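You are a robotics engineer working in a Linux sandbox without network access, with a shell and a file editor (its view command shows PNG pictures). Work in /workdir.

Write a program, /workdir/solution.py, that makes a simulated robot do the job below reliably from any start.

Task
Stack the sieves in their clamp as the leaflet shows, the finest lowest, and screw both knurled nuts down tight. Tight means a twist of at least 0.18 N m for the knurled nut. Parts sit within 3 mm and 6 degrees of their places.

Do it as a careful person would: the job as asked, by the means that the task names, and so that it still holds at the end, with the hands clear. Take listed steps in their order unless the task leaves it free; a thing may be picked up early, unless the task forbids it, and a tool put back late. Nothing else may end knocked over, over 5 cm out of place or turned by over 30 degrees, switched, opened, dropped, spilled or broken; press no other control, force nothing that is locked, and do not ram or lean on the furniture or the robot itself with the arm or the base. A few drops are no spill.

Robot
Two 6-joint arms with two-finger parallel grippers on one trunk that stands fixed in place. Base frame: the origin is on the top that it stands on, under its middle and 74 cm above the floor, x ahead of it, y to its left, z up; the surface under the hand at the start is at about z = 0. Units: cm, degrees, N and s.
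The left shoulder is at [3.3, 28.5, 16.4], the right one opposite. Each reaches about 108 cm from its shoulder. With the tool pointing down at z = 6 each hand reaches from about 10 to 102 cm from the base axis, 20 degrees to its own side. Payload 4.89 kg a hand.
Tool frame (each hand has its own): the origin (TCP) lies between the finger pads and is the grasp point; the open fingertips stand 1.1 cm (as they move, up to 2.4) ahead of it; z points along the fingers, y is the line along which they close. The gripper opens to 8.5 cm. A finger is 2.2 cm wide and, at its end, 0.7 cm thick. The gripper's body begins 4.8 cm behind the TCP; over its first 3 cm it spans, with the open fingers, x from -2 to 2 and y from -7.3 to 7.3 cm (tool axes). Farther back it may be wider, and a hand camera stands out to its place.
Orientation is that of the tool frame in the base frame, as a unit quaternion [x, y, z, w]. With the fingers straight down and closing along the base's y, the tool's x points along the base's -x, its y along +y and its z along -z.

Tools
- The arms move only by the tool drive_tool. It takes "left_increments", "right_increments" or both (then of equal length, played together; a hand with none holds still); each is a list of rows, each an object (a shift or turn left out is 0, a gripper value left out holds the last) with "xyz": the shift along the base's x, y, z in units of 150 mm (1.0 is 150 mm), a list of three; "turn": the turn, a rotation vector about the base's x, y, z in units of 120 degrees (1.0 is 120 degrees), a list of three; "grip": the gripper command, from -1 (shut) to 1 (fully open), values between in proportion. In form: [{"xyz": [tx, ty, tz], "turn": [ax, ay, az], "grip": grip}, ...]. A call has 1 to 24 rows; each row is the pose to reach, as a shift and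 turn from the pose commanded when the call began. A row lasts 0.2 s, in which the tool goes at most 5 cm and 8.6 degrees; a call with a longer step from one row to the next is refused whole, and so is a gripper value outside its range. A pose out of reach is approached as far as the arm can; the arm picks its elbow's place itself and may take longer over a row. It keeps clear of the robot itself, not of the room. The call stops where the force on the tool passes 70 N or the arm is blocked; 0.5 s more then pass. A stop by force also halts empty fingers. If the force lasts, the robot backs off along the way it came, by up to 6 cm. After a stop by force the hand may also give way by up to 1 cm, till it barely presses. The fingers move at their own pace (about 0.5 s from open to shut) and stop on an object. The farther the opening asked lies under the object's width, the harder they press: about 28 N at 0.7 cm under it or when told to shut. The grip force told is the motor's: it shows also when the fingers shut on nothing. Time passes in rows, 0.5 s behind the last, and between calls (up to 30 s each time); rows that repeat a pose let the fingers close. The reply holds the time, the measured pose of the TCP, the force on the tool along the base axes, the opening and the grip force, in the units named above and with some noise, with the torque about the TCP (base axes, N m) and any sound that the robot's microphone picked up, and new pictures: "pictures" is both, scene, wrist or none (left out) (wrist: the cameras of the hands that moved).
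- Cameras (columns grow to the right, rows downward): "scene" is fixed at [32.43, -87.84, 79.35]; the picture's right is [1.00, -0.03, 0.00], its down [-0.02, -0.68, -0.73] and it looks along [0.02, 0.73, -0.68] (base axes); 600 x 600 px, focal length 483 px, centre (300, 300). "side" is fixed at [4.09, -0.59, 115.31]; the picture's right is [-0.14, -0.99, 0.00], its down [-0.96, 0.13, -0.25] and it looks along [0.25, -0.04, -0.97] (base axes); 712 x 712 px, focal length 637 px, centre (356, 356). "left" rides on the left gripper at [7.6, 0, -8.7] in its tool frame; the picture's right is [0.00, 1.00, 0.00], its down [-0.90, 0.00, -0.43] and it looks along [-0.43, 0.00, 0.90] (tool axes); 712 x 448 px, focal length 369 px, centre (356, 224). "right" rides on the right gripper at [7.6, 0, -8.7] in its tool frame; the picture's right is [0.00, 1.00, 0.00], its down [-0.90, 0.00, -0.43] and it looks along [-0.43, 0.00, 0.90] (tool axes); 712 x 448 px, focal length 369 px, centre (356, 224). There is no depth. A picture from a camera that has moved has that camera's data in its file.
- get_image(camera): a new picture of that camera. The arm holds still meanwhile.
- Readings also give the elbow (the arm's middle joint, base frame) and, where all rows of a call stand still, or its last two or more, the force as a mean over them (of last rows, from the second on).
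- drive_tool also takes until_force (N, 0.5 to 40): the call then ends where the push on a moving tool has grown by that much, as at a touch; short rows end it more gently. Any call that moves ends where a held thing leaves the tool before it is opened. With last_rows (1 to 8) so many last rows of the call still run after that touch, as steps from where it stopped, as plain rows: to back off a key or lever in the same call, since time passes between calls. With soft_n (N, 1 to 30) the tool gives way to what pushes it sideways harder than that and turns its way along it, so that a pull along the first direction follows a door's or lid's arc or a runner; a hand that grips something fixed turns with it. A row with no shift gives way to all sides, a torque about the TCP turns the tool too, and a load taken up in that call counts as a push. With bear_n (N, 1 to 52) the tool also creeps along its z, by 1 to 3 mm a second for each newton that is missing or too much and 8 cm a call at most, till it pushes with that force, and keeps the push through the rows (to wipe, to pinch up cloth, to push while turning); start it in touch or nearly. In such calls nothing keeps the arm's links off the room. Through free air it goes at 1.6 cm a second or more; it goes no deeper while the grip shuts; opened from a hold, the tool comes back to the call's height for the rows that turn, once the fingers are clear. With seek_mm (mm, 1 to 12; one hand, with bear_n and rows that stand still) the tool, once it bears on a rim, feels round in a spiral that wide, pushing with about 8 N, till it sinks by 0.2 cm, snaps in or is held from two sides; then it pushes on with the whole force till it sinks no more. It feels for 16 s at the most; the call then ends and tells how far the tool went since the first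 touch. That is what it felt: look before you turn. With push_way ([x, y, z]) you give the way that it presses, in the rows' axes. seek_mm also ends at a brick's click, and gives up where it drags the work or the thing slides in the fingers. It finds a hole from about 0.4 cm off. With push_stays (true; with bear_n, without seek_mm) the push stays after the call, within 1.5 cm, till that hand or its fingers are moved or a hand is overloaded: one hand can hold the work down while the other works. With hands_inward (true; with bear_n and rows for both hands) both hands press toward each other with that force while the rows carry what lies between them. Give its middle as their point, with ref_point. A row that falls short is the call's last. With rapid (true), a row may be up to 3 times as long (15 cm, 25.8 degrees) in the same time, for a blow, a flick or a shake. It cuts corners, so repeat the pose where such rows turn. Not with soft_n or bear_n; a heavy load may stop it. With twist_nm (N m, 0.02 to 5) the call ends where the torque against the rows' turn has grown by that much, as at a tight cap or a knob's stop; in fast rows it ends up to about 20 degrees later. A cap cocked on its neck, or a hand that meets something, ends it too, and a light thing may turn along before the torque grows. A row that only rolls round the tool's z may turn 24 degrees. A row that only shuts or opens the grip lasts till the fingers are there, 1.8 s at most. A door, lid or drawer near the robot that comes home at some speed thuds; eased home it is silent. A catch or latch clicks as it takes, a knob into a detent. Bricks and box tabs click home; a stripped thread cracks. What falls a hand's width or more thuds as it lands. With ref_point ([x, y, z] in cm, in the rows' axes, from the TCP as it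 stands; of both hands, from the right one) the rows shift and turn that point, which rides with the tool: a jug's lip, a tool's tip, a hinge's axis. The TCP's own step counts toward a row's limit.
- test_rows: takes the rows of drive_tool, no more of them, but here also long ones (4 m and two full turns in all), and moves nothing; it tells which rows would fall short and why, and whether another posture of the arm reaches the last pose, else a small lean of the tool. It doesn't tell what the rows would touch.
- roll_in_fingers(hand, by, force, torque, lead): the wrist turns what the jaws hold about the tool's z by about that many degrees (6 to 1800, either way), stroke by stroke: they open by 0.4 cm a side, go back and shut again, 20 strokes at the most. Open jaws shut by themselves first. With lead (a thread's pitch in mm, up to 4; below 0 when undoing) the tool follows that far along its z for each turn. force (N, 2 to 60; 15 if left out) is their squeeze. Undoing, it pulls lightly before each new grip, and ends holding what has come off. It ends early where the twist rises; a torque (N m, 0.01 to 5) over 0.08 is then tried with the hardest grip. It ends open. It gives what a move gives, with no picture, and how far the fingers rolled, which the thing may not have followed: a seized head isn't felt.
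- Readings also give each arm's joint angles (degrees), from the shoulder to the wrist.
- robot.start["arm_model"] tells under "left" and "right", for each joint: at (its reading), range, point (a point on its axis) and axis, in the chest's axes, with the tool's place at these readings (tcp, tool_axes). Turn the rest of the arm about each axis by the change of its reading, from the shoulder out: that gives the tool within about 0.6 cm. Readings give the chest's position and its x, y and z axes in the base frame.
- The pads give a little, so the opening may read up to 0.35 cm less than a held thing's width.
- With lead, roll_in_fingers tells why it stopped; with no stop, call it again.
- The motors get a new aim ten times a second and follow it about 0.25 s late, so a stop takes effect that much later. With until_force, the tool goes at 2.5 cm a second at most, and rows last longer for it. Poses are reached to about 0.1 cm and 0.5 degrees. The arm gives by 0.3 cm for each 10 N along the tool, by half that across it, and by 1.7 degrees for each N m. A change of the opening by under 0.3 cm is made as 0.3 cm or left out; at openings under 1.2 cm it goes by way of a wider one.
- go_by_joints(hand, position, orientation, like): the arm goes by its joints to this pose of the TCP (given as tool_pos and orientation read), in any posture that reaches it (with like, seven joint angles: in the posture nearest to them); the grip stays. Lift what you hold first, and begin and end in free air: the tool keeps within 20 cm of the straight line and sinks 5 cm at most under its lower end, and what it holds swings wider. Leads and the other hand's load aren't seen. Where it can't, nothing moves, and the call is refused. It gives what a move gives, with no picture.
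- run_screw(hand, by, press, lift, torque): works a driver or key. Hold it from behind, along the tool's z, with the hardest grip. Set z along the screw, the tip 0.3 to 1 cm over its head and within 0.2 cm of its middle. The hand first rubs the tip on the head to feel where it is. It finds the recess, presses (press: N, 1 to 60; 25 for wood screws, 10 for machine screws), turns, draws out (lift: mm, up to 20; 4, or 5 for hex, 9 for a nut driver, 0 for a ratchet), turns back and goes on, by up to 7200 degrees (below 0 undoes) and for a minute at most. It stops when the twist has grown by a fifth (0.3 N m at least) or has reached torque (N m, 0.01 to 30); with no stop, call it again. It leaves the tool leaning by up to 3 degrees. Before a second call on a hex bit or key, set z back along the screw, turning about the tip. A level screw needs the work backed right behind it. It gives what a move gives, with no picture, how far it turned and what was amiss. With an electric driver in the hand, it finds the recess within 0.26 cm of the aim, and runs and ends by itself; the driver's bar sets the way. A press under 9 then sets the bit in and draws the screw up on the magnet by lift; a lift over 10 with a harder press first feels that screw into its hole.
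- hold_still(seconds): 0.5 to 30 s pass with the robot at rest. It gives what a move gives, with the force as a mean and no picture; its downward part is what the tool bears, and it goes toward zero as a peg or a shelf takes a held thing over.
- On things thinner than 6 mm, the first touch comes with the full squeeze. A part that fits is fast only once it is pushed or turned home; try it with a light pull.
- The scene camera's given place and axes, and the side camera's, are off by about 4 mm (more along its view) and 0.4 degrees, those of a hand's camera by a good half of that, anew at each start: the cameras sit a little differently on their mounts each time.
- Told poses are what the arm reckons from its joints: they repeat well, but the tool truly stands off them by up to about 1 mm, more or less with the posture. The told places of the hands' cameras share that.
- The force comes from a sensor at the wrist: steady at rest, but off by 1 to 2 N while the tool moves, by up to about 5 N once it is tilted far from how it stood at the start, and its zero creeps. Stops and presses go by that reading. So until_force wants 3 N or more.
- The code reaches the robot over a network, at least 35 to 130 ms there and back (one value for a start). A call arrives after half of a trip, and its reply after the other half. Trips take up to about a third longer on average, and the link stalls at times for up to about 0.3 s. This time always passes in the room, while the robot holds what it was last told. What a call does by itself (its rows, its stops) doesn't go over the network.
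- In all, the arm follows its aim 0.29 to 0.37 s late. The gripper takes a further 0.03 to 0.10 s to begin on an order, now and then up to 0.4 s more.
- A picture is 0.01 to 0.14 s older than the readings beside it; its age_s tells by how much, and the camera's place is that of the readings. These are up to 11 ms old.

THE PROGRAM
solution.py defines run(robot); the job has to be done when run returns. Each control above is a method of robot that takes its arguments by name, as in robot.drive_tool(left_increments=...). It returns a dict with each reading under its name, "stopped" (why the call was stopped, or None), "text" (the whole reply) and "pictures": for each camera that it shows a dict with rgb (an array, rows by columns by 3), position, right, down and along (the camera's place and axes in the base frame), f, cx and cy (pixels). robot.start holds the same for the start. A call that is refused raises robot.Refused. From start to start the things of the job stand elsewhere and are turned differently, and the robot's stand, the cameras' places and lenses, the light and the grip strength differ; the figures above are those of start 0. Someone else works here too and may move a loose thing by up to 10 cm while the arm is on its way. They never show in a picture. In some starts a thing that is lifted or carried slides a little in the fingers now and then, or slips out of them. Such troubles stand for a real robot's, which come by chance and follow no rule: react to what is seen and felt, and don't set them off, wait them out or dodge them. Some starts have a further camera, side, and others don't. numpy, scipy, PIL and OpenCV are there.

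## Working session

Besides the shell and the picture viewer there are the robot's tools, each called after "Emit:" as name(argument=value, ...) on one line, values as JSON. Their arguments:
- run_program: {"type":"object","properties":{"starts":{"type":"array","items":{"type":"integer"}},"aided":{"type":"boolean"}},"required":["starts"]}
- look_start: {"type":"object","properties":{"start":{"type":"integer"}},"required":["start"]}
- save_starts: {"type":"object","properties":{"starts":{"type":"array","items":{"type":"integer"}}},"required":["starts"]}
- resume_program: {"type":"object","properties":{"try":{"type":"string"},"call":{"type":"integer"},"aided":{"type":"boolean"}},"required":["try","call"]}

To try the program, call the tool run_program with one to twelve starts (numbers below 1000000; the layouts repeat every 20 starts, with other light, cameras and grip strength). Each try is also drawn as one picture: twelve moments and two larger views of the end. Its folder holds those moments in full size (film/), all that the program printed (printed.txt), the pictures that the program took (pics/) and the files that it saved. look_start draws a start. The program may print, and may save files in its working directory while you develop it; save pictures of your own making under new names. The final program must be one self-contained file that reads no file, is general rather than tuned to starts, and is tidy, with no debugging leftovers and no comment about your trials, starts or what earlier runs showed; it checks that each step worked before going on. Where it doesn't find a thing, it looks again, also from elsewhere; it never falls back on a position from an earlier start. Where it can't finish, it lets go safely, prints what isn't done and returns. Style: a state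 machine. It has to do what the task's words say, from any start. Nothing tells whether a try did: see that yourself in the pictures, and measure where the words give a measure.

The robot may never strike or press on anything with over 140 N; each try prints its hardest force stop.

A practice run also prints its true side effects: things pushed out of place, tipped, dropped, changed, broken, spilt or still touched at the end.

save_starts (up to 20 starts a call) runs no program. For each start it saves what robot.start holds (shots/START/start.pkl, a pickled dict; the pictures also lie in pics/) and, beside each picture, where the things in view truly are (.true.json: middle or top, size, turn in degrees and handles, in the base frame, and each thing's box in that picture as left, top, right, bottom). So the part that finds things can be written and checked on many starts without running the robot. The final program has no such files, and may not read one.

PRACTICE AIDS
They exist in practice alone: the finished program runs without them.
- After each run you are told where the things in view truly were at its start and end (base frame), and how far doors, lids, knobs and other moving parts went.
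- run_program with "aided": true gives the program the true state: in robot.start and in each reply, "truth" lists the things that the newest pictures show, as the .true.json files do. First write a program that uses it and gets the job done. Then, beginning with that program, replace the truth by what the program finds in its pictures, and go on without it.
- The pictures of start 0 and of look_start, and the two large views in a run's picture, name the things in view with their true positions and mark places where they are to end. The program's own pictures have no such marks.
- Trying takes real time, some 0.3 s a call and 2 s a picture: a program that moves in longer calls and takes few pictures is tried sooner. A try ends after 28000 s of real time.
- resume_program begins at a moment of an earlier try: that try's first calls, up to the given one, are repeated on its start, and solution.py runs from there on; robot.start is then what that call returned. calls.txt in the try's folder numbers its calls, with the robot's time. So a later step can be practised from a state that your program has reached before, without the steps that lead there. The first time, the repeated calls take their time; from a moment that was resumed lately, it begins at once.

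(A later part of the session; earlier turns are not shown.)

View /workdir/pics/m.png

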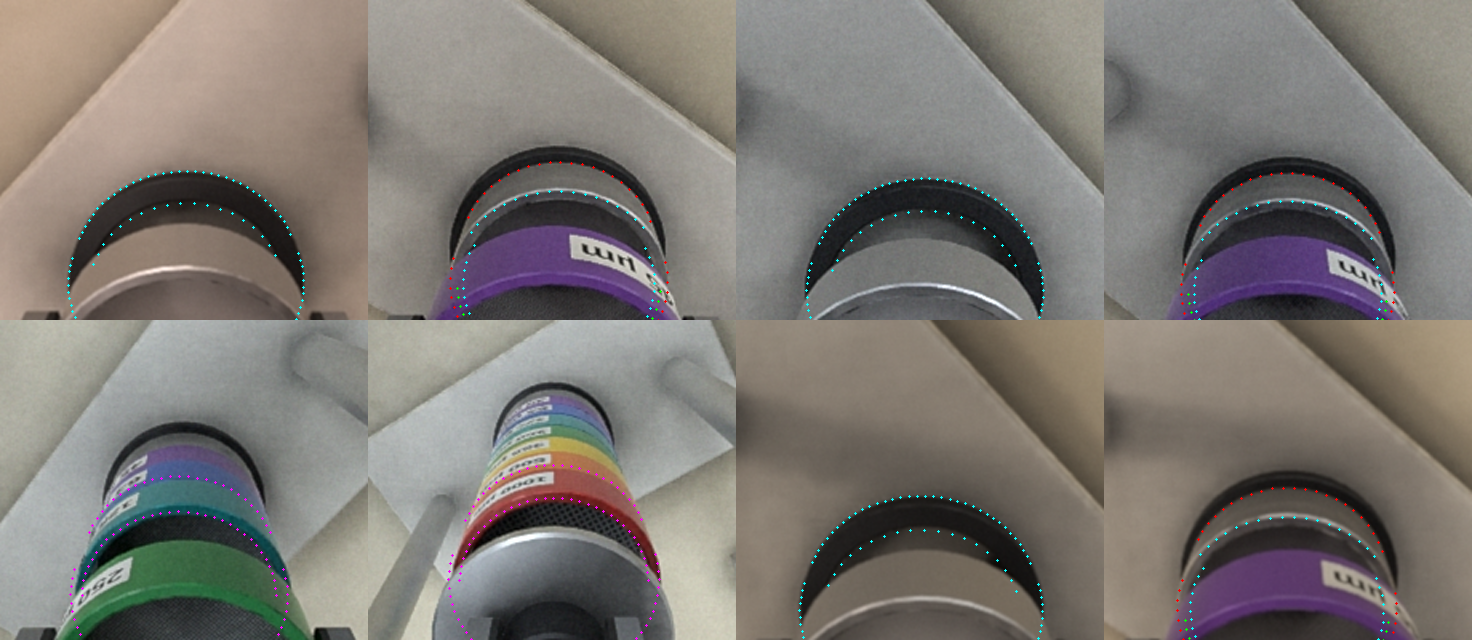

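```bash
cd /workdir; cat build.sh; wc -l src/*.py dev/*.py; cat src/a_head.py src/b_kin.py
```

```text
#!/bin/bash
# build.sh [dev [limit]]
cd /workdir
cat src/*.py > solution.py
if [ "$1" = dev ]; then
printf "\n_LIMIT=${2:-2400}\n_QUICK=${3:-0}\n_STATES='rise survey search approach grasp set_aside carry lower thread screw release recover finish inspect reseat give_up'.split()\n" >> solution.py
cat dev/harness.py >> solution.py
fi
python -c "import ast;ast.parse(open('/workdir/solution.py').read())"
    83 src/a_head.py
   138 src/b_kin.py
   305 src/c_see.py
   143 src/d_find.py
   154 src/e_arm.py
   219 src/f_scene.py
   140 src/g_plan.py
   298 src/h_job.py
    44 dev/base.py
    13 dev/e1.py
    26 dev/e2.py
    43 dev/e3.py
    43 dev/e4.py
    36 dev/e5.py
    40 dev/e6.py
    60 dev/env.py
    24 dev/fake.py
    19 dev/geo.py
    73 dev/harness.py
    20 dev/logs.py
    18 dev/mont.py
     9 dev/t_cam.py
    24 dev/t_col.py
    43 dev/t_dim.py
    32 dev/t_dim2.py
    19 dev/t_events.py
    27 dev/t_find.py
    43 dev/t_fing.py
    24 dev/t_fit.py
    27 dev/t_hold.py
    28 dev/t_hold2.py
    39 dev/t_kin.py
    19 dev/t_lab.py
    28 dev/t_pan.py
    34 dev/t_plan.py
    21 dev/t_rim.py
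    21 dev/t_self.py
    18 dev/t_self2.py
    25 dev/t_slide.py
    30 dev/t_stud.py
    22 dev/t_stud2.py
    10 dev/t_stud3.py
    18 dev/t_stud4.py
    18 dev/t_surv.py
  2518 total
"""Stack the sieves in their clamp, fit bar and washers, and screw both nuts down tight.

Units are cm, degrees and N in the robot's base frame. A hand pose is
[x, y, z, heading, tilt]: the fingers always close along a level line, the heading
is the way the hand camera faces, and a positive tilt leans the fingertips that way.
"""
import itertools
from dataclasses import dataclass, field
from functools import cache, cached_property

import cv2
import numpy as np
from scipy.spatial.transform import Rotation

# ---------------------------------------------------------------- the kit

SIEVES = ("purple", "blue", "teal", "green", "yellow", "orange", "red")  # finest first
STACK = ("pan",) + SIEVES + ("lid",)
STEPS = STACK + ("bar", "washer", "washer", "nut", "nut")


@dataclass(frozen=True)
class Shape:
    radius: float  # what it takes up on the table
    height: float
    width: float  # between the pads
    pinch: float  # height of the fingertips over its underside
    opening: float  # of the fingers as they come and go


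CUP = Shape(2.79, 2.6, 5.6, 1.0, 7.0)
SHAPES = {
    **{name: CUP for name in ("pan",) + SIEVES},
    "lid": Shape(2.73, 2.4, 2.4, 1.3, 4.2),
    "bar": Shape(1.3, 1.4, 2.6, 0.3, 4.4),
    "washer": Shape(1.09, 1.0, 2.2, 0.25, 3.8),
    "nut": Shape(1.45, 1.6, 2.9, 0.35, 4.5),
}
BORE, SPIGOT, LID_TOP, KNOB = 2.5, 0.65, 1.07, 1.18
BAR_HALF, HOLE, COLLAR = 8.5, 0.45, 0.6
BASE_HALF, BASE_TOP, RING, RING_TOP, FLOOR = (9.47, 4.98), 1.8, 3.06, 2.6, 1.9
SPAN, POST, SHOULDER, STUD, STUD_TOP = 7.0, 0.74, 20.4, 0.375, 23.8
PITCH = 2.0  # of the stack
THREAD = 1.25  # mm a turn
TWIST = 0.28  # N m; the task asks for 0.18 at least

UP = np.array([0.0, 0.0, 1.0])


class Setback(Exception):
    """A step did not work out; it may be tried again."""


class Stuck(Exception):
    """The job cannot go on."""


def wrap(angle, period=360.0):
    return (angle + period / 2) % period - period / 2


def unit(angle):
    """Level unit vector(s) at a bearing."""
    a = np.radians(angle)
    return np.stack([np.cos(a), np.sin(a), np.zeros_like(a)], -1)


def bearing(v):
    return np.degrees(np.arctan2(v[..., 1], v[..., 0]))


def norm(v):
    return np.linalg.norm(v, axis=-1)


def dot(a, b):
    return (a * b).sum(-1)


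def at_height(point, z):
    return np.array([point[0], point[1], z], float)


# ---------------------------------------------------------------- the robot's shape

MIRROR = {"right": 1.0, "left": -1.0}
ROOT = np.array([6.0, -42.0, 16.4])  # of the right arm; the left one mirrors it
UPPER_ARM, FOREARM, WRIST_SIDE, WRIST_AHEAD, HAND_LENGTH = 42.5, 39.2, 13.4, 10.0, 24.2
JOINT_LOW = np.array([-165.0, -90.0, 15.0, -60.0, 25.0, -168.0])
JOINT_HIGH = np.array([165.0, 105.0, 156.0, 265.0, 155.0, 168.0])
OPEN = 8.5


def pose(point, heading, tilt=0.0):
    return np.array([*point, heading, tilt], float)


def raised(p, dz):
    return p + np.array([0, 0, dz, 0, 0])


def tool_axes(p):
    """Rotation matrix (or matrices) of hand poses."""
    ahead, side = unit(p[..., 3]), unit(p[..., 3] + 90)
    t = np.radians(p[..., 4])[..., None]
    return np.stack([-ahead * np.cos(t) - UP * np.sin(t), side, ahead * np.sin(t) - UP * np.cos(t)], -1)


def tip_lead(opening):
    """How far the fingertips stand ahead of the TCP."""
    sine = 0.643 - (OPEN - opening) / 11.4
    return 1.1 + 5.7 * (np.sqrt(1 - sine**2) - 0.766)


def hand_balls(opening):
    """The hand as balls (x, y, z, radius) in the tool frame."""
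    dy, dz = (opening - OPEN) / 2, tip_lead(opening) - 1.1
    finger = [(0.7, 4.65, 0.7, 0.42, 1), (0.65, 4.7, -0.3, 0.52, 1), (0.55, 4.9, -1.5, 0.75, 1),
              (0.5, 5.3, -2.9, 1.1, 1), (0.5, 6.7, -4.0, 0.9, 1), (0.4, 6.6, -6.2, 0.95, 0.6),
              (0.5, 6.2, -8.5, 1.0, 0.3), (1.1, 3.6, -5.0, 1.0, 0.7)]
    balls = [(sx * x, sy * (y + dy * share), z + dz * share, r)
             for x, y, z, r, share in finger for sx in (1, -1) for sy in (1, -1)]
    balls += [(0, 1.8, -7.0, 2.2), (0, -1.8, -7.0, 2.2), (8.1, 0, -9.8, 3.1), (5.0, 0, -11.5, 1.9)]
    balls += [(0, 0, z, 4.2) for z in (-10.5, -14, -17.5, -21, -24.2, -27)]
    return np.array(balls)


def arm_chain(side, poses):
    """Inverse kinematics, elbow up: joint angles, the balls of the inner arm and of the outer arm."""
    flip = np.array([1.0, MIRROR[side], 1.0])
    axes = tool_axes(poses)
    x_axis, z_axis = axes[..., 0] * flip, axes[..., 2] * flip
    wrist = poses[:, :3] * flip - HAND_LENGTH * z_axis - ROOT
    with np.errstate(invalid="ignore"):
        pan = bearing(wrist) - np.degrees(np.arcsin(WRIST_SIDE / norm(wrist[:, :2])))
        out, inward = unit(pan), unit(pan + 90)
        dip = np.arctan2(-dot(z_axis, out), -z_axis[:, 2])
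        ahead = out * np.cos(dip)[:, None] - UP * np.sin(dip)[:, None]
        knuckle = wrist - WRIST_AHEAD * ahead
        r, h = dot(knuckle, out), knuckle[:, 2]
        bend = np.arccos((r**2 + h**2 - UPPER_ARM**2 - FOREARM**2) / (2 * UPPER_ARM * FOREARM))
    lean = np.arctan2(r, h) - np.arctan2(FOREARM * np.sin(bend), UPPER_ARM + FOREARM * np.cos(bend))
    roll = np.arctan2(dot(np.cross(-ahead, x_axis), z_axis), dot(-ahead, x_axis))
    joints = np.column_stack([pan, np.degrees(np.column_stack(
        [lean, bend, lean + bend - dip, np.arccos(dot(z_axis, inward)), roll]))])
    elbow = UPPER_ARM * (out * np.sin(lean)[:, None] + UP * np.cos(lean)[:, None])
    fore_end = knuckle - 12.7 * inward
    inner = [(inward * d, 6.3) for d in (0, 5, 10, 15.8)]
    inner += [(13.8 * inward + elbow * s, 5.5) for s in np.linspace(0.15, 1, 7)]
    outer = [(elbow + inward * d, 6.0) for d in (1, 8, 14)]
    outer += [(elbow + (fore_end - elbow) * s, 5.9) for s in np.linspace(0.14, 1.04, 8)]
    outer += [(knuckle - inward * d, 4.2) for d in (14.5, 9, 4.5, 0)] + [(wrist - 5 * ahead, 4.1)]

    def balls(parts):
        return np.stack([np.column_stack([(c + ROOT) * flip, np.full(len(c), r)]) for c, r in parts], 1)

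    return joints, balls(inner), balls(outer)


def carried(balls, poses):
    """Balls of the tool frame at each of the poses."""
    centres = poses[:, None, :3] + np.einsum("nij,kj->nki", tool_axes(poses), balls[:, :3])
    return np.concatenate([centres, np.broadcast_to(balls[:, 3:], centres.shape[:2] + (1,))], -1)


def ball_gap(a, b):
    return (norm(a[:, :, None, :3] - b[:, None, :, :3]) - a[:, :, None, 3] - b[:, None, :, 3]).min((1, 2))


def prism(centre, top, radius=0.0, half=(0.0, 0.0), angle=0.0, bottom=-1.0):
    """An upright obstacle whose ground plan is a rounded rectangle."""
    return [centre[0], centre[1], np.cos(np.radians(angle)), np.sin(np.radians(angle)), *half, radius, bottom, top]


def prism_gap(balls, prisms):
    x, y, c, s, hx, hy, radius, bottom, top = np.array(prisms, float).T
    dx, dy, z = balls[..., 0, None] - x, balls[..., 1, None] - y, balls[..., 2, None]
    level = np.hypot(np.maximum(abs(dx * c + dy * s) - hx, 0), np.maximum(abs(dy * c - dx * s) - hy, 0)) - radius
    upright = np.maximum(bottom - z, z - top)
    gap = np.hypot(np.maximum(level, 0), np.maximum(upright, 0)) + np.minimum(np.maximum(level, upright), 0)
    return (gap - balls[..., 3, None]).min((-1, -2))


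def arm_foot(side):
    centre = ROOT * [1, MIRROR[side], 1]
    return [prism(centre, 24, 6.2), prism(centre, 2.5, 7.7)]


FAR_AWAY = [prism((1000, 0), 0)]
CAMERA_STAND = [prism((0, 0), 8, 5.2), prism((-2, 0), 12, half=(10, 3), bottom=7),
                prism((-3, 0), 40, 1.8, (3, 0)), prism((-12, 0), 120, 2.0, (7, 0), bottom=40)]


def clearance(side, poses, tool, prisms, other_arm, margin):
    """The room to spare round the arm at each pose; far below zero where the pose is out of reach."""
    joints, inner, outer = arm_chain(side, poses)
    hand, wrist = carried(tool, poses), outer[:, -5:]
    gap = np.minimum.reduce([
        prism_gap(hand, prisms) - margin,
        prism_gap(np.concatenate([inner, outer], 1), prisms) - margin - 0.6,
        prism_gap(hand, arm_foot(side)) - 2.9,
        prism_gap(wrist, arm_foot(side)) - 1.6,
        prism_gap(outer, arm_foot(side)),
        ball_gap(np.concatenate([hand, wrist], 1), inner) - 2.0,
        ball_gap(hand[:, tool[:, 2] > -13], outer[:, :-2]),
        ball_gap(np.concatenate([hand[:, tool[:, 3] > 2], outer], 1), other_arm[None]) - 3.5,
        (hand[..., 2] - hand[..., 3]).min(1) + 1.5,
    ])
    reachable = ((joints > JOINT_LOW) & (joints < JOINT_HIGH)).all(1)
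    return np.where(reachable, gap, -99.0)


def sampled(way, stride=4.5, turn=7.5):
    """The poses along straight legs through the waypoints, the first left out."""
    poses = []
    for a, b in zip(way, way[1:]):
        n = int(np.ceil(max(norm(b[:3] - a[:3]) / stride, norm(b[3:] - a[3:]) / turn, 1e-6)))
        poses += [a + (b - a) * (i + 1) / n for i in range(n)]
    return np.array(poses)
```

```bash
cd /workdir; cat src/c_see.py
```

```text
# ---------------------------------------------------------------- pictures and outlines

ANY, DARK, VIVID, BRIGHT = range(4)  # what lies on the inner side of an edge
FAINT = 1.5  # grey levels a pixel; a weaker edge does not count


@dataclass(frozen=True)
class Camera:
    """A hand camera's place and axes in the tool frame, and the colour that the table has for it."""
    place: np.ndarray
    axes: np.ndarray
    table: np.ndarray


NOMINAL = Camera(np.array([7.58, 0.0, -8.72]), Rotation.from_euler("zy", [90, -25.5], degrees=True).as_matrix(),
                 np.full(3, 150.0))


class View:
    """A hand camera's picture, placed by the tool's pose."""

    def __init__(self, picture, camera, tcp, tool, opening):
        self.rgb = np.asarray(picture["rgb"], np.float32)
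        self.f, self.centre = picture["f"], np.array([picture["cx"], picture["cy"]]) - 0.5
        self.camera, self.tcp, self.tool, self.opening = camera, tcp, tool, opening
        self.eye, self.axes = tcp + tool @ camera.place, tool @ camera.axes

    def project(self, points):
        seen = (points - self.eye) @ self.axes
        return self.centre + self.f * seen[..., :2] / np.maximum(seen[..., 2:], 0.5)

    def on_level(self, pixels, z):
        """Where the rays of these pixels meet a height."""
        rays = np.concatenate([(pixels - self.centre) / self.f, np.ones_like(pixels[..., :1])], -1) @ self.axes.T
        return self.eye + rays * (z - self.eye[2]) / np.minimum(rays[..., 2:], -0.05)

    @cached_property
    def open_to_view(self):
        """1 where the fingers hide nothing."""
        mask = np.zeros(self.rgb.shape[:2], np.float32)
        mask[3:-3, 3:-3] = 1
        y, z = self.opening / 2, tip_lead(self.opening)
        pad = [(1.2, y - 0.05, z + 0.1), (1.2, y + 0.85, z + 0.1), (1.2, y - 0.05, z - 3.9), (1.2, y + 1.7, z - 3.9)]
        links = [(1.5, y, z - 3.3), (1.5, y + 1.8, z - 3.0), (1.6, y + 4.2, z - 4.5), (1.6, y, z - 6), (1.6, y + 4.2, z - 6)]
        for corners, side in itertools.product((pad, links), (1, -1)):
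            box = np.array([(sx * x, side * y, z) for x, y, z in corners for sx in (1, -1)])
            hull = cv2.convexHull(self.project(self.tcp + box @ self.tool.T).astype(np.float32))
            cv2.fillConvexPoly(mask, np.round(hull).astype(np.int32), 0)
        return mask

    def table_colour(self):
        """The commonest bright colour in the part of the table that the robot works on."""
        rows, columns = np.mgrid[4:self.rgb.shape[0]:6, 4:self.rgb.shape[1]:6]
        spots = self.on_level(np.stack([columns, rows], -1).astype(float), 0)
        inside = (self.open_to_view[rows, columns] > 0) & (abs(spots[..., 0] - 28) < 18) & (abs(spots[..., 1]) < 58)
        colours = self.rgb[rows, columns][inside] + 1
        warmth = colours[:, 0] / colours[:, 2]
        return np.median(colours[(warmth >= np.quantile(warmth, 0.4)) & (warmth <= np.quantile(warmth, 0.8))], 0)

    @cached_property
    def balanced(self):
        """The picture in units of the table's colour."""
        image = cv2.GaussianBlur(self.rgb, (0, 0), 0.7) / self.camera.table.astype(np.float32)
        coarse = image[::6, ::6].reshape(-1, 3)
        table = coarse[(np.ptp(coarse, axis=1) < 0.06 * coarse.mean(1)) & (coarse.mean(1) > 0.5)]
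        return image / np.float32(np.median(table) if len(table) > 200 else 1)

    @cached_property
    def chroma(self):
        """Two colour coordinates; the table's are zero."""
        r, g, b = cv2.split(self.balanced)
        return np.dstack([r - g, (r + g - 2 * b) / 3**0.5])

    @cached_property
    def tint(self):
        """The chroma in a form that shade does not change."""
        return self.chroma / (self.balanced.sum(-1, keepdims=True) + 0.15)

    def hiding(self, *bodies):
        """The view's mask with the convex hulls of further sets of points blanked."""
        mask = self.open_to_view.copy()
        for points in bodies:
            hull = cv2.convexHull(np.clip(self.project(points), -9999, 9999).astype(np.float32))
            cv2.fillConvexPoly(mask, np.round(hull).astype(np.int32), 0)
        return mask

    @cached_property
    def slopes(self):
        """Gradients by column and by row of brightness, vividness and the two tints."""
        layers = np.dstack([150 * self.balanced.mean(-1), 160 * norm(self.chroma), 250 * self.tint])
        return [cv2.Sobel(layers, cv2.CV_32F, *order, scale=1 / 8) for order in ((1, 0), (0, 1))]

    def edge_strength(self, pixels, normals, inside):
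        """How strong an edge of the given kind is at each pixel, across its outward normal."""
        across = sum(sample(slope, pixels) * normals[..., i, None] for i, slope in enumerate(self.slopes))
        either = norm(across[..., [0, 2, 3]])
        return np.maximum(np.choose(inside, [either, across[..., 0], -across[..., 1], -across[..., 0]]), 0)


def sample(image, pixels):
    flat = pixels.reshape(-1, 1, 2).astype(np.float32)
    values = np.concatenate([cv2.remap(image, flat[i:i + 30000], None, cv2.INTER_LINEAR) for i in range(0, len(flat), 30000)])
    return values.reshape(pixels.shape[:-1] + image.shape[2:])


def edges(points, tangents, inside):
    """Edge points as rows of place, direction (anticlockwise round what they bound) and kind."""
    points = np.asarray(points, float).reshape(-1, 3)
    return np.column_stack([points, np.broadcast_to(tangents, points.shape), np.full(len(points), inside)])


def line(a, b, count, inside=ANY):
    return edges(np.linspace(a, b, count), np.subtract(b, a) / norm(np.subtract(b, a)), inside)


def arc(radius, z, eye=None, near=True, inside=ANY, centre=(0, 0), count=48, hollow=False):
    """A level circle; given the eye, only its part that faces the eye, or only the rest."""
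    angles = np.arange(count) * 360 / count
    points = at_height(centre, z) + radius * unit(angles)
    keep = np.ones(count, bool) if eye is None else (dot(eye - points, unit(angles)) > 0) == near
    return edges(points, unit(angles + (-90 if hollow else 90)), inside)[keep]


def flanks(radius, low, high, eye, count, inside=ANY, centre=(0, 0)):
    """The two straight sides of an upright cylinder."""
    towards = (eye - at_height(centre, 0))[:2]
    if norm(towards) < 1.3 * radius:
        return np.zeros((0, 7))
    half = np.degrees(np.arccos(radius / norm(towards)))
    left, right = (at_height(centre, 0) + radius * unit(bearing(towards) + s * half) for s in (1, -1))
    return np.vstack([line(left + low * UP, left + high * UP, count, inside),
                      line(right + high * UP, right + low * UP, count, inside)])


def can(radius, low, high, eye, inside=ANY, centre=(0, 0), count=48):
    """The silhouette of an upright cylinder."""
    return np.vstack([arc(radius, high, eye, False, inside, centre, count), arc(radius, low, eye, True, inside, centre, count)])


def rectangle(half, z, count):
    corners = [np.array([sx * half[0], sy * half[1], z]) for sx, sy in ((1, 1), (-1, 1), (-1, -1), (1, -1))]
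    return np.vstack([line(a + 0.06 * (b - a), b + 0.06 * (a - b), max(4, int(count * norm(b - a) / 4 / sum(half))))
                      for a, b in zip(corners, corners[1:] + corners[:1])])


@dataclass
class Fit:
    """Where a body stands, and the share of its outline that was in view and that was found there."""
    origin: np.ndarray
    axes: np.ndarray
    in_view: float = 0.0
    found: float = 0.0

    @property
    def angle(self):
        return bearing(self.axes[:, 0])


def level_axes(angle):
    return np.stack([unit(angle), unit(angle + 90.0), UP], -1)


def projected(view, outline, origin, axes):
    points = origin[..., None, :] + outline[:, :3] @ np.swapaxes(axes, -1, -2)
    pixels = view.project(points)
    along = view.project(points + 0.02 * outline[:, 3:6] @ np.swapaxes(axes, -1, -2)) - pixels
    along /= norm(along)[..., None] + 1e-9
    return points, pixels, np.stack([-along[..., 1], along[..., 0]], -1)


def best_shift(view, shape, origin, axes, shifts, turns=(0.0,), mask=None):
    """The shift and level turn at which an outline lies best on the picture's edges."""
    outline = shape((view.eye - origin) @ axes)
    mask = view.open_to_view if mask is None else mask
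    best = (-1.0, origin, axes)
    for turn in turns:
        turned = level_axes(turn) @ axes
        _, pixels, normals = projected(view, outline, origin + shifts, turned)
        strength = view.edge_strength(pixels, normals, outline[:, 6].astype(int))
        shown = sample(mask, pixels)
        score = (shown * strength / (strength + 6)).sum(1) / (shown.sum(1) + 0.25 * len(outline))
        if score.max() > best[0]:
            best = (score.max(), origin + shifts[score.argmax()], turned)
    return best[1:]


def refine(view, shape, origin, axes, spread, reaches=(4, 3, 2, 1.5), mask=None):
    """Fit an outline to the picture's edges; spread holds how far each shift and turn (body axes) is in doubt."""
    mask = view.open_to_view if mask is None else mask
    scale = np.array(spread, float) * [1, 1, 1, *[np.pi / 180] * 3]
    moved = np.zeros(6)
    for reach in reaches:
        outline = shape((view.eye - origin) @ axes)
        points, pixels, normals = projected(view, outline, origin, axes)
        steps = np.arange(-reach - 1, reach + 1.01, 0.25)
        profile = view.edge_strength(pixels[:, None] + steps[:, None] * normals[:, None], normals[:, None],
                                     outline[:, 6:].astype(int))
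        profile = cv2.GaussianBlur(profile.astype(np.float32), (9, 1), 1.8, borderType=cv2.BORDER_REPLICATE)
        peaks = (profile[:, 1:-1] >= profile[:, :-2]) & (profile[:, 1:-1] > profile[:, 2:])
        rated = peaks * np.sqrt(profile[:, 1:-1]) * np.exp(-0.5 * (steps[1:-1] / reach) ** 2)
        offset, strength = steps[1:-1][rated.argmax(1)], (peaks * profile[:, 1:-1])[np.arange(len(rated)), rated.argmax(1)]
        shown = sample(mask, pixels) > 0.99
        motions = [np.broadcast_to(a, points.shape) for a in axes.T] + [np.cross(a, points - origin) for a in axes.T]
        jacobian = np.stack([dot(view.project(points + 1e-3 * m) - pixels, normals) * 1e3 for m in motions], 1) * scale
        step = np.zeros(6)
        for _ in range(5):
            weight = shown * strength / (strength + 4) / (1 + ((offset - jacobian @ step) / (0.35 * reach)) ** 2) ** 2
            step = np.linalg.solve(jacobian.T * weight @ jacobian + np.eye(6), jacobian.T @ (weight * offset) - moved)
        moved += step
        origin = origin + axes @ (step * scale)[:3]
        axes = axes @ Rotation.from_rotvec((step * scale)[3:]).as_matrix()
    on_edge = (abs(offset - jacobian @ step) < 0.6 + 0.02 * view.f / norm(view.eye - origin)) & (strength > FAINT)
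    return Fit(origin, axes, shown.mean(), (shown & on_edge).sum() / max(shown.sum(), 1))


FINGER_EDGES = (  # of the open finger on the picture's left, in the tool frame
    ((-1.07, -4.27, -2.4), (-1.07, -4.27, 0.2), 14, DARK), ((-0.57, -4.245, 1.0), (0.63, -4.245, 1.0), 10, DARK),
    ((1.13, -4.36, 0.7), (1.13, -4.84, 0.71), 8, DARK), ((0.73, -5.61, -1.19), (0.73, -5.62, -2.19), 10, DARK),
    ((1.38, -5.53, -3.67), (1.38, -5.98, -3.83), 8, DARK), ((1.13, -4.42, -2.5), (1.13, -4.42, 0.4), 12, ANY),
    ((1.13, -4.9, -2.67), (1.13, -4.55, -2.69), 6, ANY))


def fingers_outline(eye):
    """Both open fingers, measured from the camera's nominal place."""
    place, flip = NOMINAL.place, np.array([1, -1, 1])
    return np.vstack([line(a - place, b - place, count, inside) for a, b, count, inside in FINGER_EDGES]
                     + [line(b * flip - place, a * flip - place, count, inside) for a, b, count, inside in FINGER_EDGES])


def fitted_camera(picture, table):
    """The camera's mount as the open fingers in its picture show it, and how well they matched."""
    view = View(picture, NOMINAL, np.zeros(3), np.eye(3), OPEN)
    frame = np.pad(np.ones(np.array(view.rgb.shape[:2]) - 6, np.float32), 3)
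    shifts = grid(0.8, 0.1)[:, None] + np.arange(-0.6, 0.7, 0.2)[:, None] * UP
    origin, axes = best_shift(view, fingers_outline, NOMINAL.place, np.eye(3), shifts.reshape(-1, 3), mask=frame)
    fit = refine(view, fingers_outline, origin, axes, (0.5, 0.5, 0.5, 0.25, 0.25, 0.25), (5, 3, 2, 1.5), frame)
    return Camera(NOMINAL.place + (NOMINAL.place - fit.origin) @ fit.axes, fit.axes.T @ NOMINAL.axes, table), fit.found


def grid(reach, step):
    """Level shifts up to a reach."""
    line_up = np.arange(-round(reach / step), round(reach / step) + 1) * step
    shifts = np.array([(x, y, 0.0) for x in line_up for y in line_up])
    return shifts[norm(shifts) <= reach + step / 2]


def sieve_outline(eye):
    return np.vstack([can(CUP.radius, SPIGOT, CUP.height, eye, VIVID, count=72),
                      arc(BORE, CUP.height, 9 * eye, True, VIVID, count=72, hollow=True)])


def pan_outline(eye):
    """The silhouette, and the gleams on the rim's near outer and far inner edge."""
    return np.vstack([can(CUP.radius, SPIGOT, CUP.height, eye, count=60), arc(2.71, CUP.height, 0.6 * eye, True, DARK, count=60),
                      arc(2.46, CUP.height, 0.6 * eye, False, DARK, count=60), arc(2.61, CUP.height, 9 * eye, False, BRIGHT, count=60)])


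def lid_outline(eye):
    return np.vstack([can(CUP.radius, SPIGOT, LID_TOP, eye), can(KNOB, LID_TOP, SHAPES["lid"].height, eye, DARK)])


def washer_outline(eye):
    shape = SHAPES["washer"]
    return np.vstack([can(shape.radius, 0.1, shape.height, eye, DARK), arc(HOLE, shape.height, eye * 99, count=16)])


def nut_outline(eye):
    shape = SHAPES["nut"]
    return np.vstack([can(shape.radius, COLLAR, shape.height, eye, VIVID), arc(HOLE - 0.03, shape.height, count=16)])


def bar_outline(eye):
    """The top face; a hole counts for more, the more squarely it is seen."""
    shape = SHAPES["bar"]
    holes = [arc(HOLE + 0.02, shape.height, centre=(x, 0), count=int(40 * (eye[2] / norm(eye - (x, 0, 0))) ** 2) + 4) for x in (SPAN, -SPAN)]
    return np.vstack([rectangle((BAR_HALF, shape.radius), shape.height, 70), *holes])


OUTLINES = {**{name: sieve_outline for name in SIEVES}, "pan": pan_outline, "lid": lid_outline,
            "washer": washer_outline, "nut": nut_outline, "bar": bar_outline}


def ring_outline(eye):
    return np.vstack([can(RING, BASE_TOP, RING_TOP, eye, DARK),
                      arc(BORE, RING_TOP, eye, True, DARK, hollow=True), arc(BORE, BASE_TOP, eye, False, DARK, hollow=True)])


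def stud_outline(eye, x=0.0, low=SHOULDER):
    return np.vstack([arc(STUD, STUD_TOP - 0.1, eye, False, centre=(x, 0), count=24),
                      flanks(STUD, low + 0.3, STUD_TOP - 0.2, eye, 10, centre=(x, 0))])


def clamp_outline(eye, stack_top=0.0, barred=False):
    """The clamp without what the stack and the bar hide of it."""
    parts = [ring_outline(eye), rectangle(BASE_HALF, BASE_TOP, 90)]
    for x in (SPAN, -SPAN):
        parts += [flanks(POST, BASE_TOP + 1, SHOULDER - 0.3, eye, 14, centre=(x, 0))] + [stud_outline(eye, x)] * (not barred)
    outline, bar = np.vstack(parts), SHAPES["bar"]
    screens = FAR_AWAY + [prism((0, 0), stack_top, CUP.radius, bottom=RING_TOP)] * (stack_top > RING_TOP)
    screens += [prism((0, 0), SHOULDER + bar.height, half=(BAR_HALF, bar.radius), bottom=SHOULDER)] * barred
    sight = np.linspace(outline[:, :3], eye, 60, axis=1)[:, 1:]
    outline = outline[prism_gap(np.pad(sight, ((0, 0), (0, 0), (0, 1))), screens) > 0.05]
    return np.vstack([outline] + [rectangle((BAR_HALF, bar.radius), SHOULDER + bar.height, 70)] * barred)
```

```bash
cd /workdir; cat src/d_find.py
```

```text
# ---------------------------------------------------------------- finding things

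HUES = {"red": 27, "orange": 52, "nut": 74, "yellow": 82, "green": 173, "teal": -136, "blue": -104, "purple": -73}
GREY_HUE = -105  # of bare metal, against the table's colour
BENCH = (np.array([-4.0, -72.0]), np.array([59.0, 60.0]))  # where loose parts can lie
LABEL_HALF, LABEL_SPAN = 28, (1.15, 2.0)  # degrees round the wall, heights on it
LEAFLET_HALF, LEAFLET_DEPTH = 21.0, 19.3
CELL = 0.2


def layer(view, name):
    """How much each pixel is of a colour, is bare metal, or is bright."""
    if name == "light":
        return np.log(view.balanced.mean(-1) + 0.05)
    hue = HUES.get(name, GREY_HUE)
    along, aside = (view.tint @ unit(np.float32(angle))[:2] for angle in (hue, hue + 90))
    if name == "grey":
        return np.clip((along - 0.015) / 0.025, 0, 1) * (norm(view.tint) < 0.12)
    least = 0.11 if name in ("blue", "purple", "teal") else 0.06
    return np.clip((along - least) / 0.05, 0, 1) * np.clip(3 - abs(aside) / (0.085 * abs(along) + 0.003), 0, 1)


class Plan:
    """A view laid flat on a patch of the table, for averaging its layers over rings round each place."""

    def __init__(self, view, low, high):
        self.view = view
        x, y = np.meshgrid(*(np.arange(a - 4.4, b + 4.4, CELL) for a, b in zip(low, high)), indexing="ij")
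        self.places = np.dstack([x, y, 0 * x])
        self.inside = (x >= low[0]) & (x <= high[0]) & (y >= low[1]) & (y <= high[1])
        self.level, self.layer = cache(self.level), cache(lambda name: layer(view, name).astype(np.float32))

    def level(self, z):
        pixels = self.view.project(self.places + z * UP).astype(np.float32)
        return pixels, cv2.remap(self.view.open_to_view, pixels, None, cv2.INTER_NEAREST)

    def mean(self, name, z, inner, outer):
        pixels, shown = self.level(z)
        steps = np.arange(-round(outer / CELL), round(outer / CELL) + 1) * CELL
        radius = np.hypot(steps, steps[:, None])
        ring = ((radius >= inner) & (radius <= outer)).astype(np.float32)
        values = cv2.remap(self.layer(name), pixels, None, cv2.INTER_LINEAR) * shown
        total, share = (cv2.filter2D(image, -1, ring / ring.sum()) for image in (values, shown))
        return np.where(share > 0.5, total / np.maximum(share, 0.5), np.nan)

    def likeness(self, kind):
        """From 0 to 1, how much each place looks like this kind of thing."""
        mean = self.mean
        if kind in SIEVES:
            tests = [mean(kind, 2.6, 2.45, 2.75), 1.5 * (1 - mean(kind, 2.6, 3.4, 4.2))]
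        elif kind == "nut":
            tests = [mean(kind, 1.6, 0.6, 1.3), 1.6 - 2 * mean(kind, 1.6, 2.0, 2.7)]
        elif kind == "washer":
            tests = [(mean("light", 1.0, 1.7, 2.2) - mean("light", 1.0, 0.5, 1.0)) / 0.8, 1.5 * (1 - mean("grey", 1.0, 1.7, 2.5))]
        elif kind == "lid":
            tests = [(mean("light", 1.0, 1.8, 2.6) - mean("light", 2.6, 0, 0.9)) / 0.6, mean("grey", 1.0, 1.5, 2.6),
                     1.5 * (1 - mean("grey", 1.0, 3.5, 4.3))]
        elif kind == "pan":
            tests = [mean("grey", 2.6, 0, 2.0), mean("grey", 2.6, 2.2, 2.7), 1.5 * (1 - mean("grey", 2.6, 3.4, 4.2)),
                     2 + (mean("light", 2.6, 0, 0.9) - mean("light", 2.6, 1.8, 2.7)) / 0.35]
        elif kind == "hole":
            tests = [(mean("light", 1.4, 0.7, 1.1) - mean("light", 1.4, 0, 0.3)) / 0.9, mean("grey", 1.4, 0.7, 1.1)]
        else:
            ring = mean("light", 2.6, 2.55, 3.0)
            tests = [(mean("light", 1.6, 0.5, 1.8) - ring) / 0.8, (mean("light", 1.6, 3.7, 4.4) - ring) / 0.8,
                     1.5 * mean("grey", 1.6, 3.7, 4.4)]
        return np.clip(np.nan_to_num(np.minimum.reduce(tests)), 0, 1) * self.inside + 0.01 * np.nan_to_num(tests[0])

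    def seeds(self, kind, count):
        """The likeliest places, well apart."""
        score, seeds = self.likeness(kind), []
        while len(seeds) < count and score.max() > 0.42:
            row, column = np.unravel_index(score.argmax(), score.shape)
            seeds.append((self.places[row, column], min(score.max(), 1.0)))
            cv2.circle(score, (int(column), int(row)), int((4.5 if kind in STACK else 2.3) / CELL), 0, -1)
        return seeds


def fit_on_table(view, shape, origin, angle, reach, turns=(0.0,)):
    origin, axes = best_shift(view, shape, origin, level_axes(angle), grid(reach, 0.15 if reach < 1.3 else 0.25), turns)
    return refine(view, shape, origin, axes, (0.5, 0.5, 0, 0, 0, 3 * (len(turns) > 1)), (3, 2, 1.5))


def sightings(view, plan, kind):
    """Things of this kind standing on the table in a view, as pairs of fit and merit."""
    if kind == "bar":
        holes = plan.seeds("hole", 14)
        tries = [(fit_on_table(view, bar_outline, (a + b) / 2, bearing(b - a), 0.3, (-1, 0, 1)), min(p, q))
                 for (a, p), (b, q) in itertools.combinations(holes, 2) if abs(norm(a - b) - 2 * SPAN) < 0.6]
    elif kind == "clamp":
        rings = [(fit_on_table(view, ring_outline, seed, 0.0, 0.6), like) for seed, like in plan.seeds("ring", 2)]
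        tries = [(fit_on_table(view, clamp_outline, ring.origin, 0.0, 0.1, np.arange(0, 180, 1.5)), like)
                 for ring, like in rings if ring.found > 0.5]
    else:
        tries = [(fit_on_table(view, OUTLINES[kind], seed, 0.0, 1.8 if kind in STACK else 0.9), like)
                 for seed, like in plan.seeds(kind, 2 if kind in SIEVES else 4)]
    return [(fit, like * fit.found * fit.in_view) for fit, like in tries if fit.found > 0.42 and fit.in_view > 0.5]


def label_bearing(view, origin, axes):
    """Which way a sieve's label faces, about its own axis, or None where the view does not show it."""
    angles = np.arange(0.0, 360)
    wall = CUP.radius * unit(angles)[:, None] + np.linspace(*LABEL_SPAN, 7)[:, None] * UP
    pixels = view.project(origin + wall @ axes.T)
    sight = (view.eye - origin) @ axes - wall[:, 0]
    shown = (dot(sight, unit(angles)) > 0.14 * norm(sight)) & (sample(view.open_to_view, pixels).min(1) > 0.99)
    white = np.log(np.sort(sample(view.balanced, pixels).min(-1), 1)[:, 3:].mean(1) + 0.1)

    def mean(first, last):
        turns = [np.roll(np.where(shown, white, np.nan), -i) for i in range(first, last + 1)]
        return np.mean(turns, 0)

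    rise = np.nan_to_num(np.minimum(mean(1, 2) - mean(-2, -1), 1.3 * (mean(1, 12) - mean(-8, -1))))
    fall = np.nan_to_num(np.minimum(mean(-2, -1) - mean(1, 2), 1.3 * (mean(-12, -1) - mean(1, 8))))
    sharp = np.nan_to_num(abs(mean(1, 1) - mean(-1, -1)))
    ends = np.roll(rise * (1 + sharp), LABEL_HALF) + np.roll(fall * (1 + sharp), -LABEL_HALF)
    return angles[ends.argmax()] if ends.max() > 0.24 else None


def leaflet_prisms(views):
    """The leaflet, a sloping sheet behind the parts, as a flight of steps."""
    x, y = np.meshgrid(np.arange(34, 74, 0.5), np.arange(-70, 60, 0.5), indexing="ij")
    places, votes, shown = np.dstack([x, y, np.full_like(x, 0.5)]), 0, 0
    for view in views:
        pixels = view.project(places)
        mask = sample(view.open_to_view, pixels)
        votes = votes + mask * np.clip(norm(sample(cv2.blur(view.tint, (3, 3)), pixels)) / 0.008 - 2.4, -1, 1)
        shown = shown + mask
    paper = (votes / (shown + 0.3)).astype(np.float32)
    near = np.dstack(np.meshgrid(np.arange(-16, 16.1, 0.5), np.arange(-28, 28.1, 0.5), [0], indexing="ij"))
    best = (-np.inf, None, None)
    for angle in np.arange(-24.0, 25, 1.5):
        deep, wide = dot(near, unit(angle)), abs(dot(near, unit(angle + 90)))
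        pattern = np.where((deep > 0) & (wide < LEAFLET_HALF), 1, -1) * (abs(deep) < 4) * (wide < LEAFLET_HALF + 4)
        score = cv2.filter2D(paper, -1, pattern.astype(np.float32), borderType=cv2.BORDER_CONSTANT)
        if score.max() > best[0]:
            best = (score.max(), places[np.unravel_index(score.argmax(), score.shape)], angle)
    _, foot, angle = best
    steps = (0, 1.2, 2.4, 4, 6, 9, 12, 15.3)
    return [prism(foot + unit(angle) * (a + LEAFLET_DEPTH) / 2, 0.8 + 1.73 * b, 0, ((LEAFLET_DEPTH - a) / 2, LEAFLET_HALF + 0.7), angle)
            for a, b in zip(steps, steps[1:])]
```

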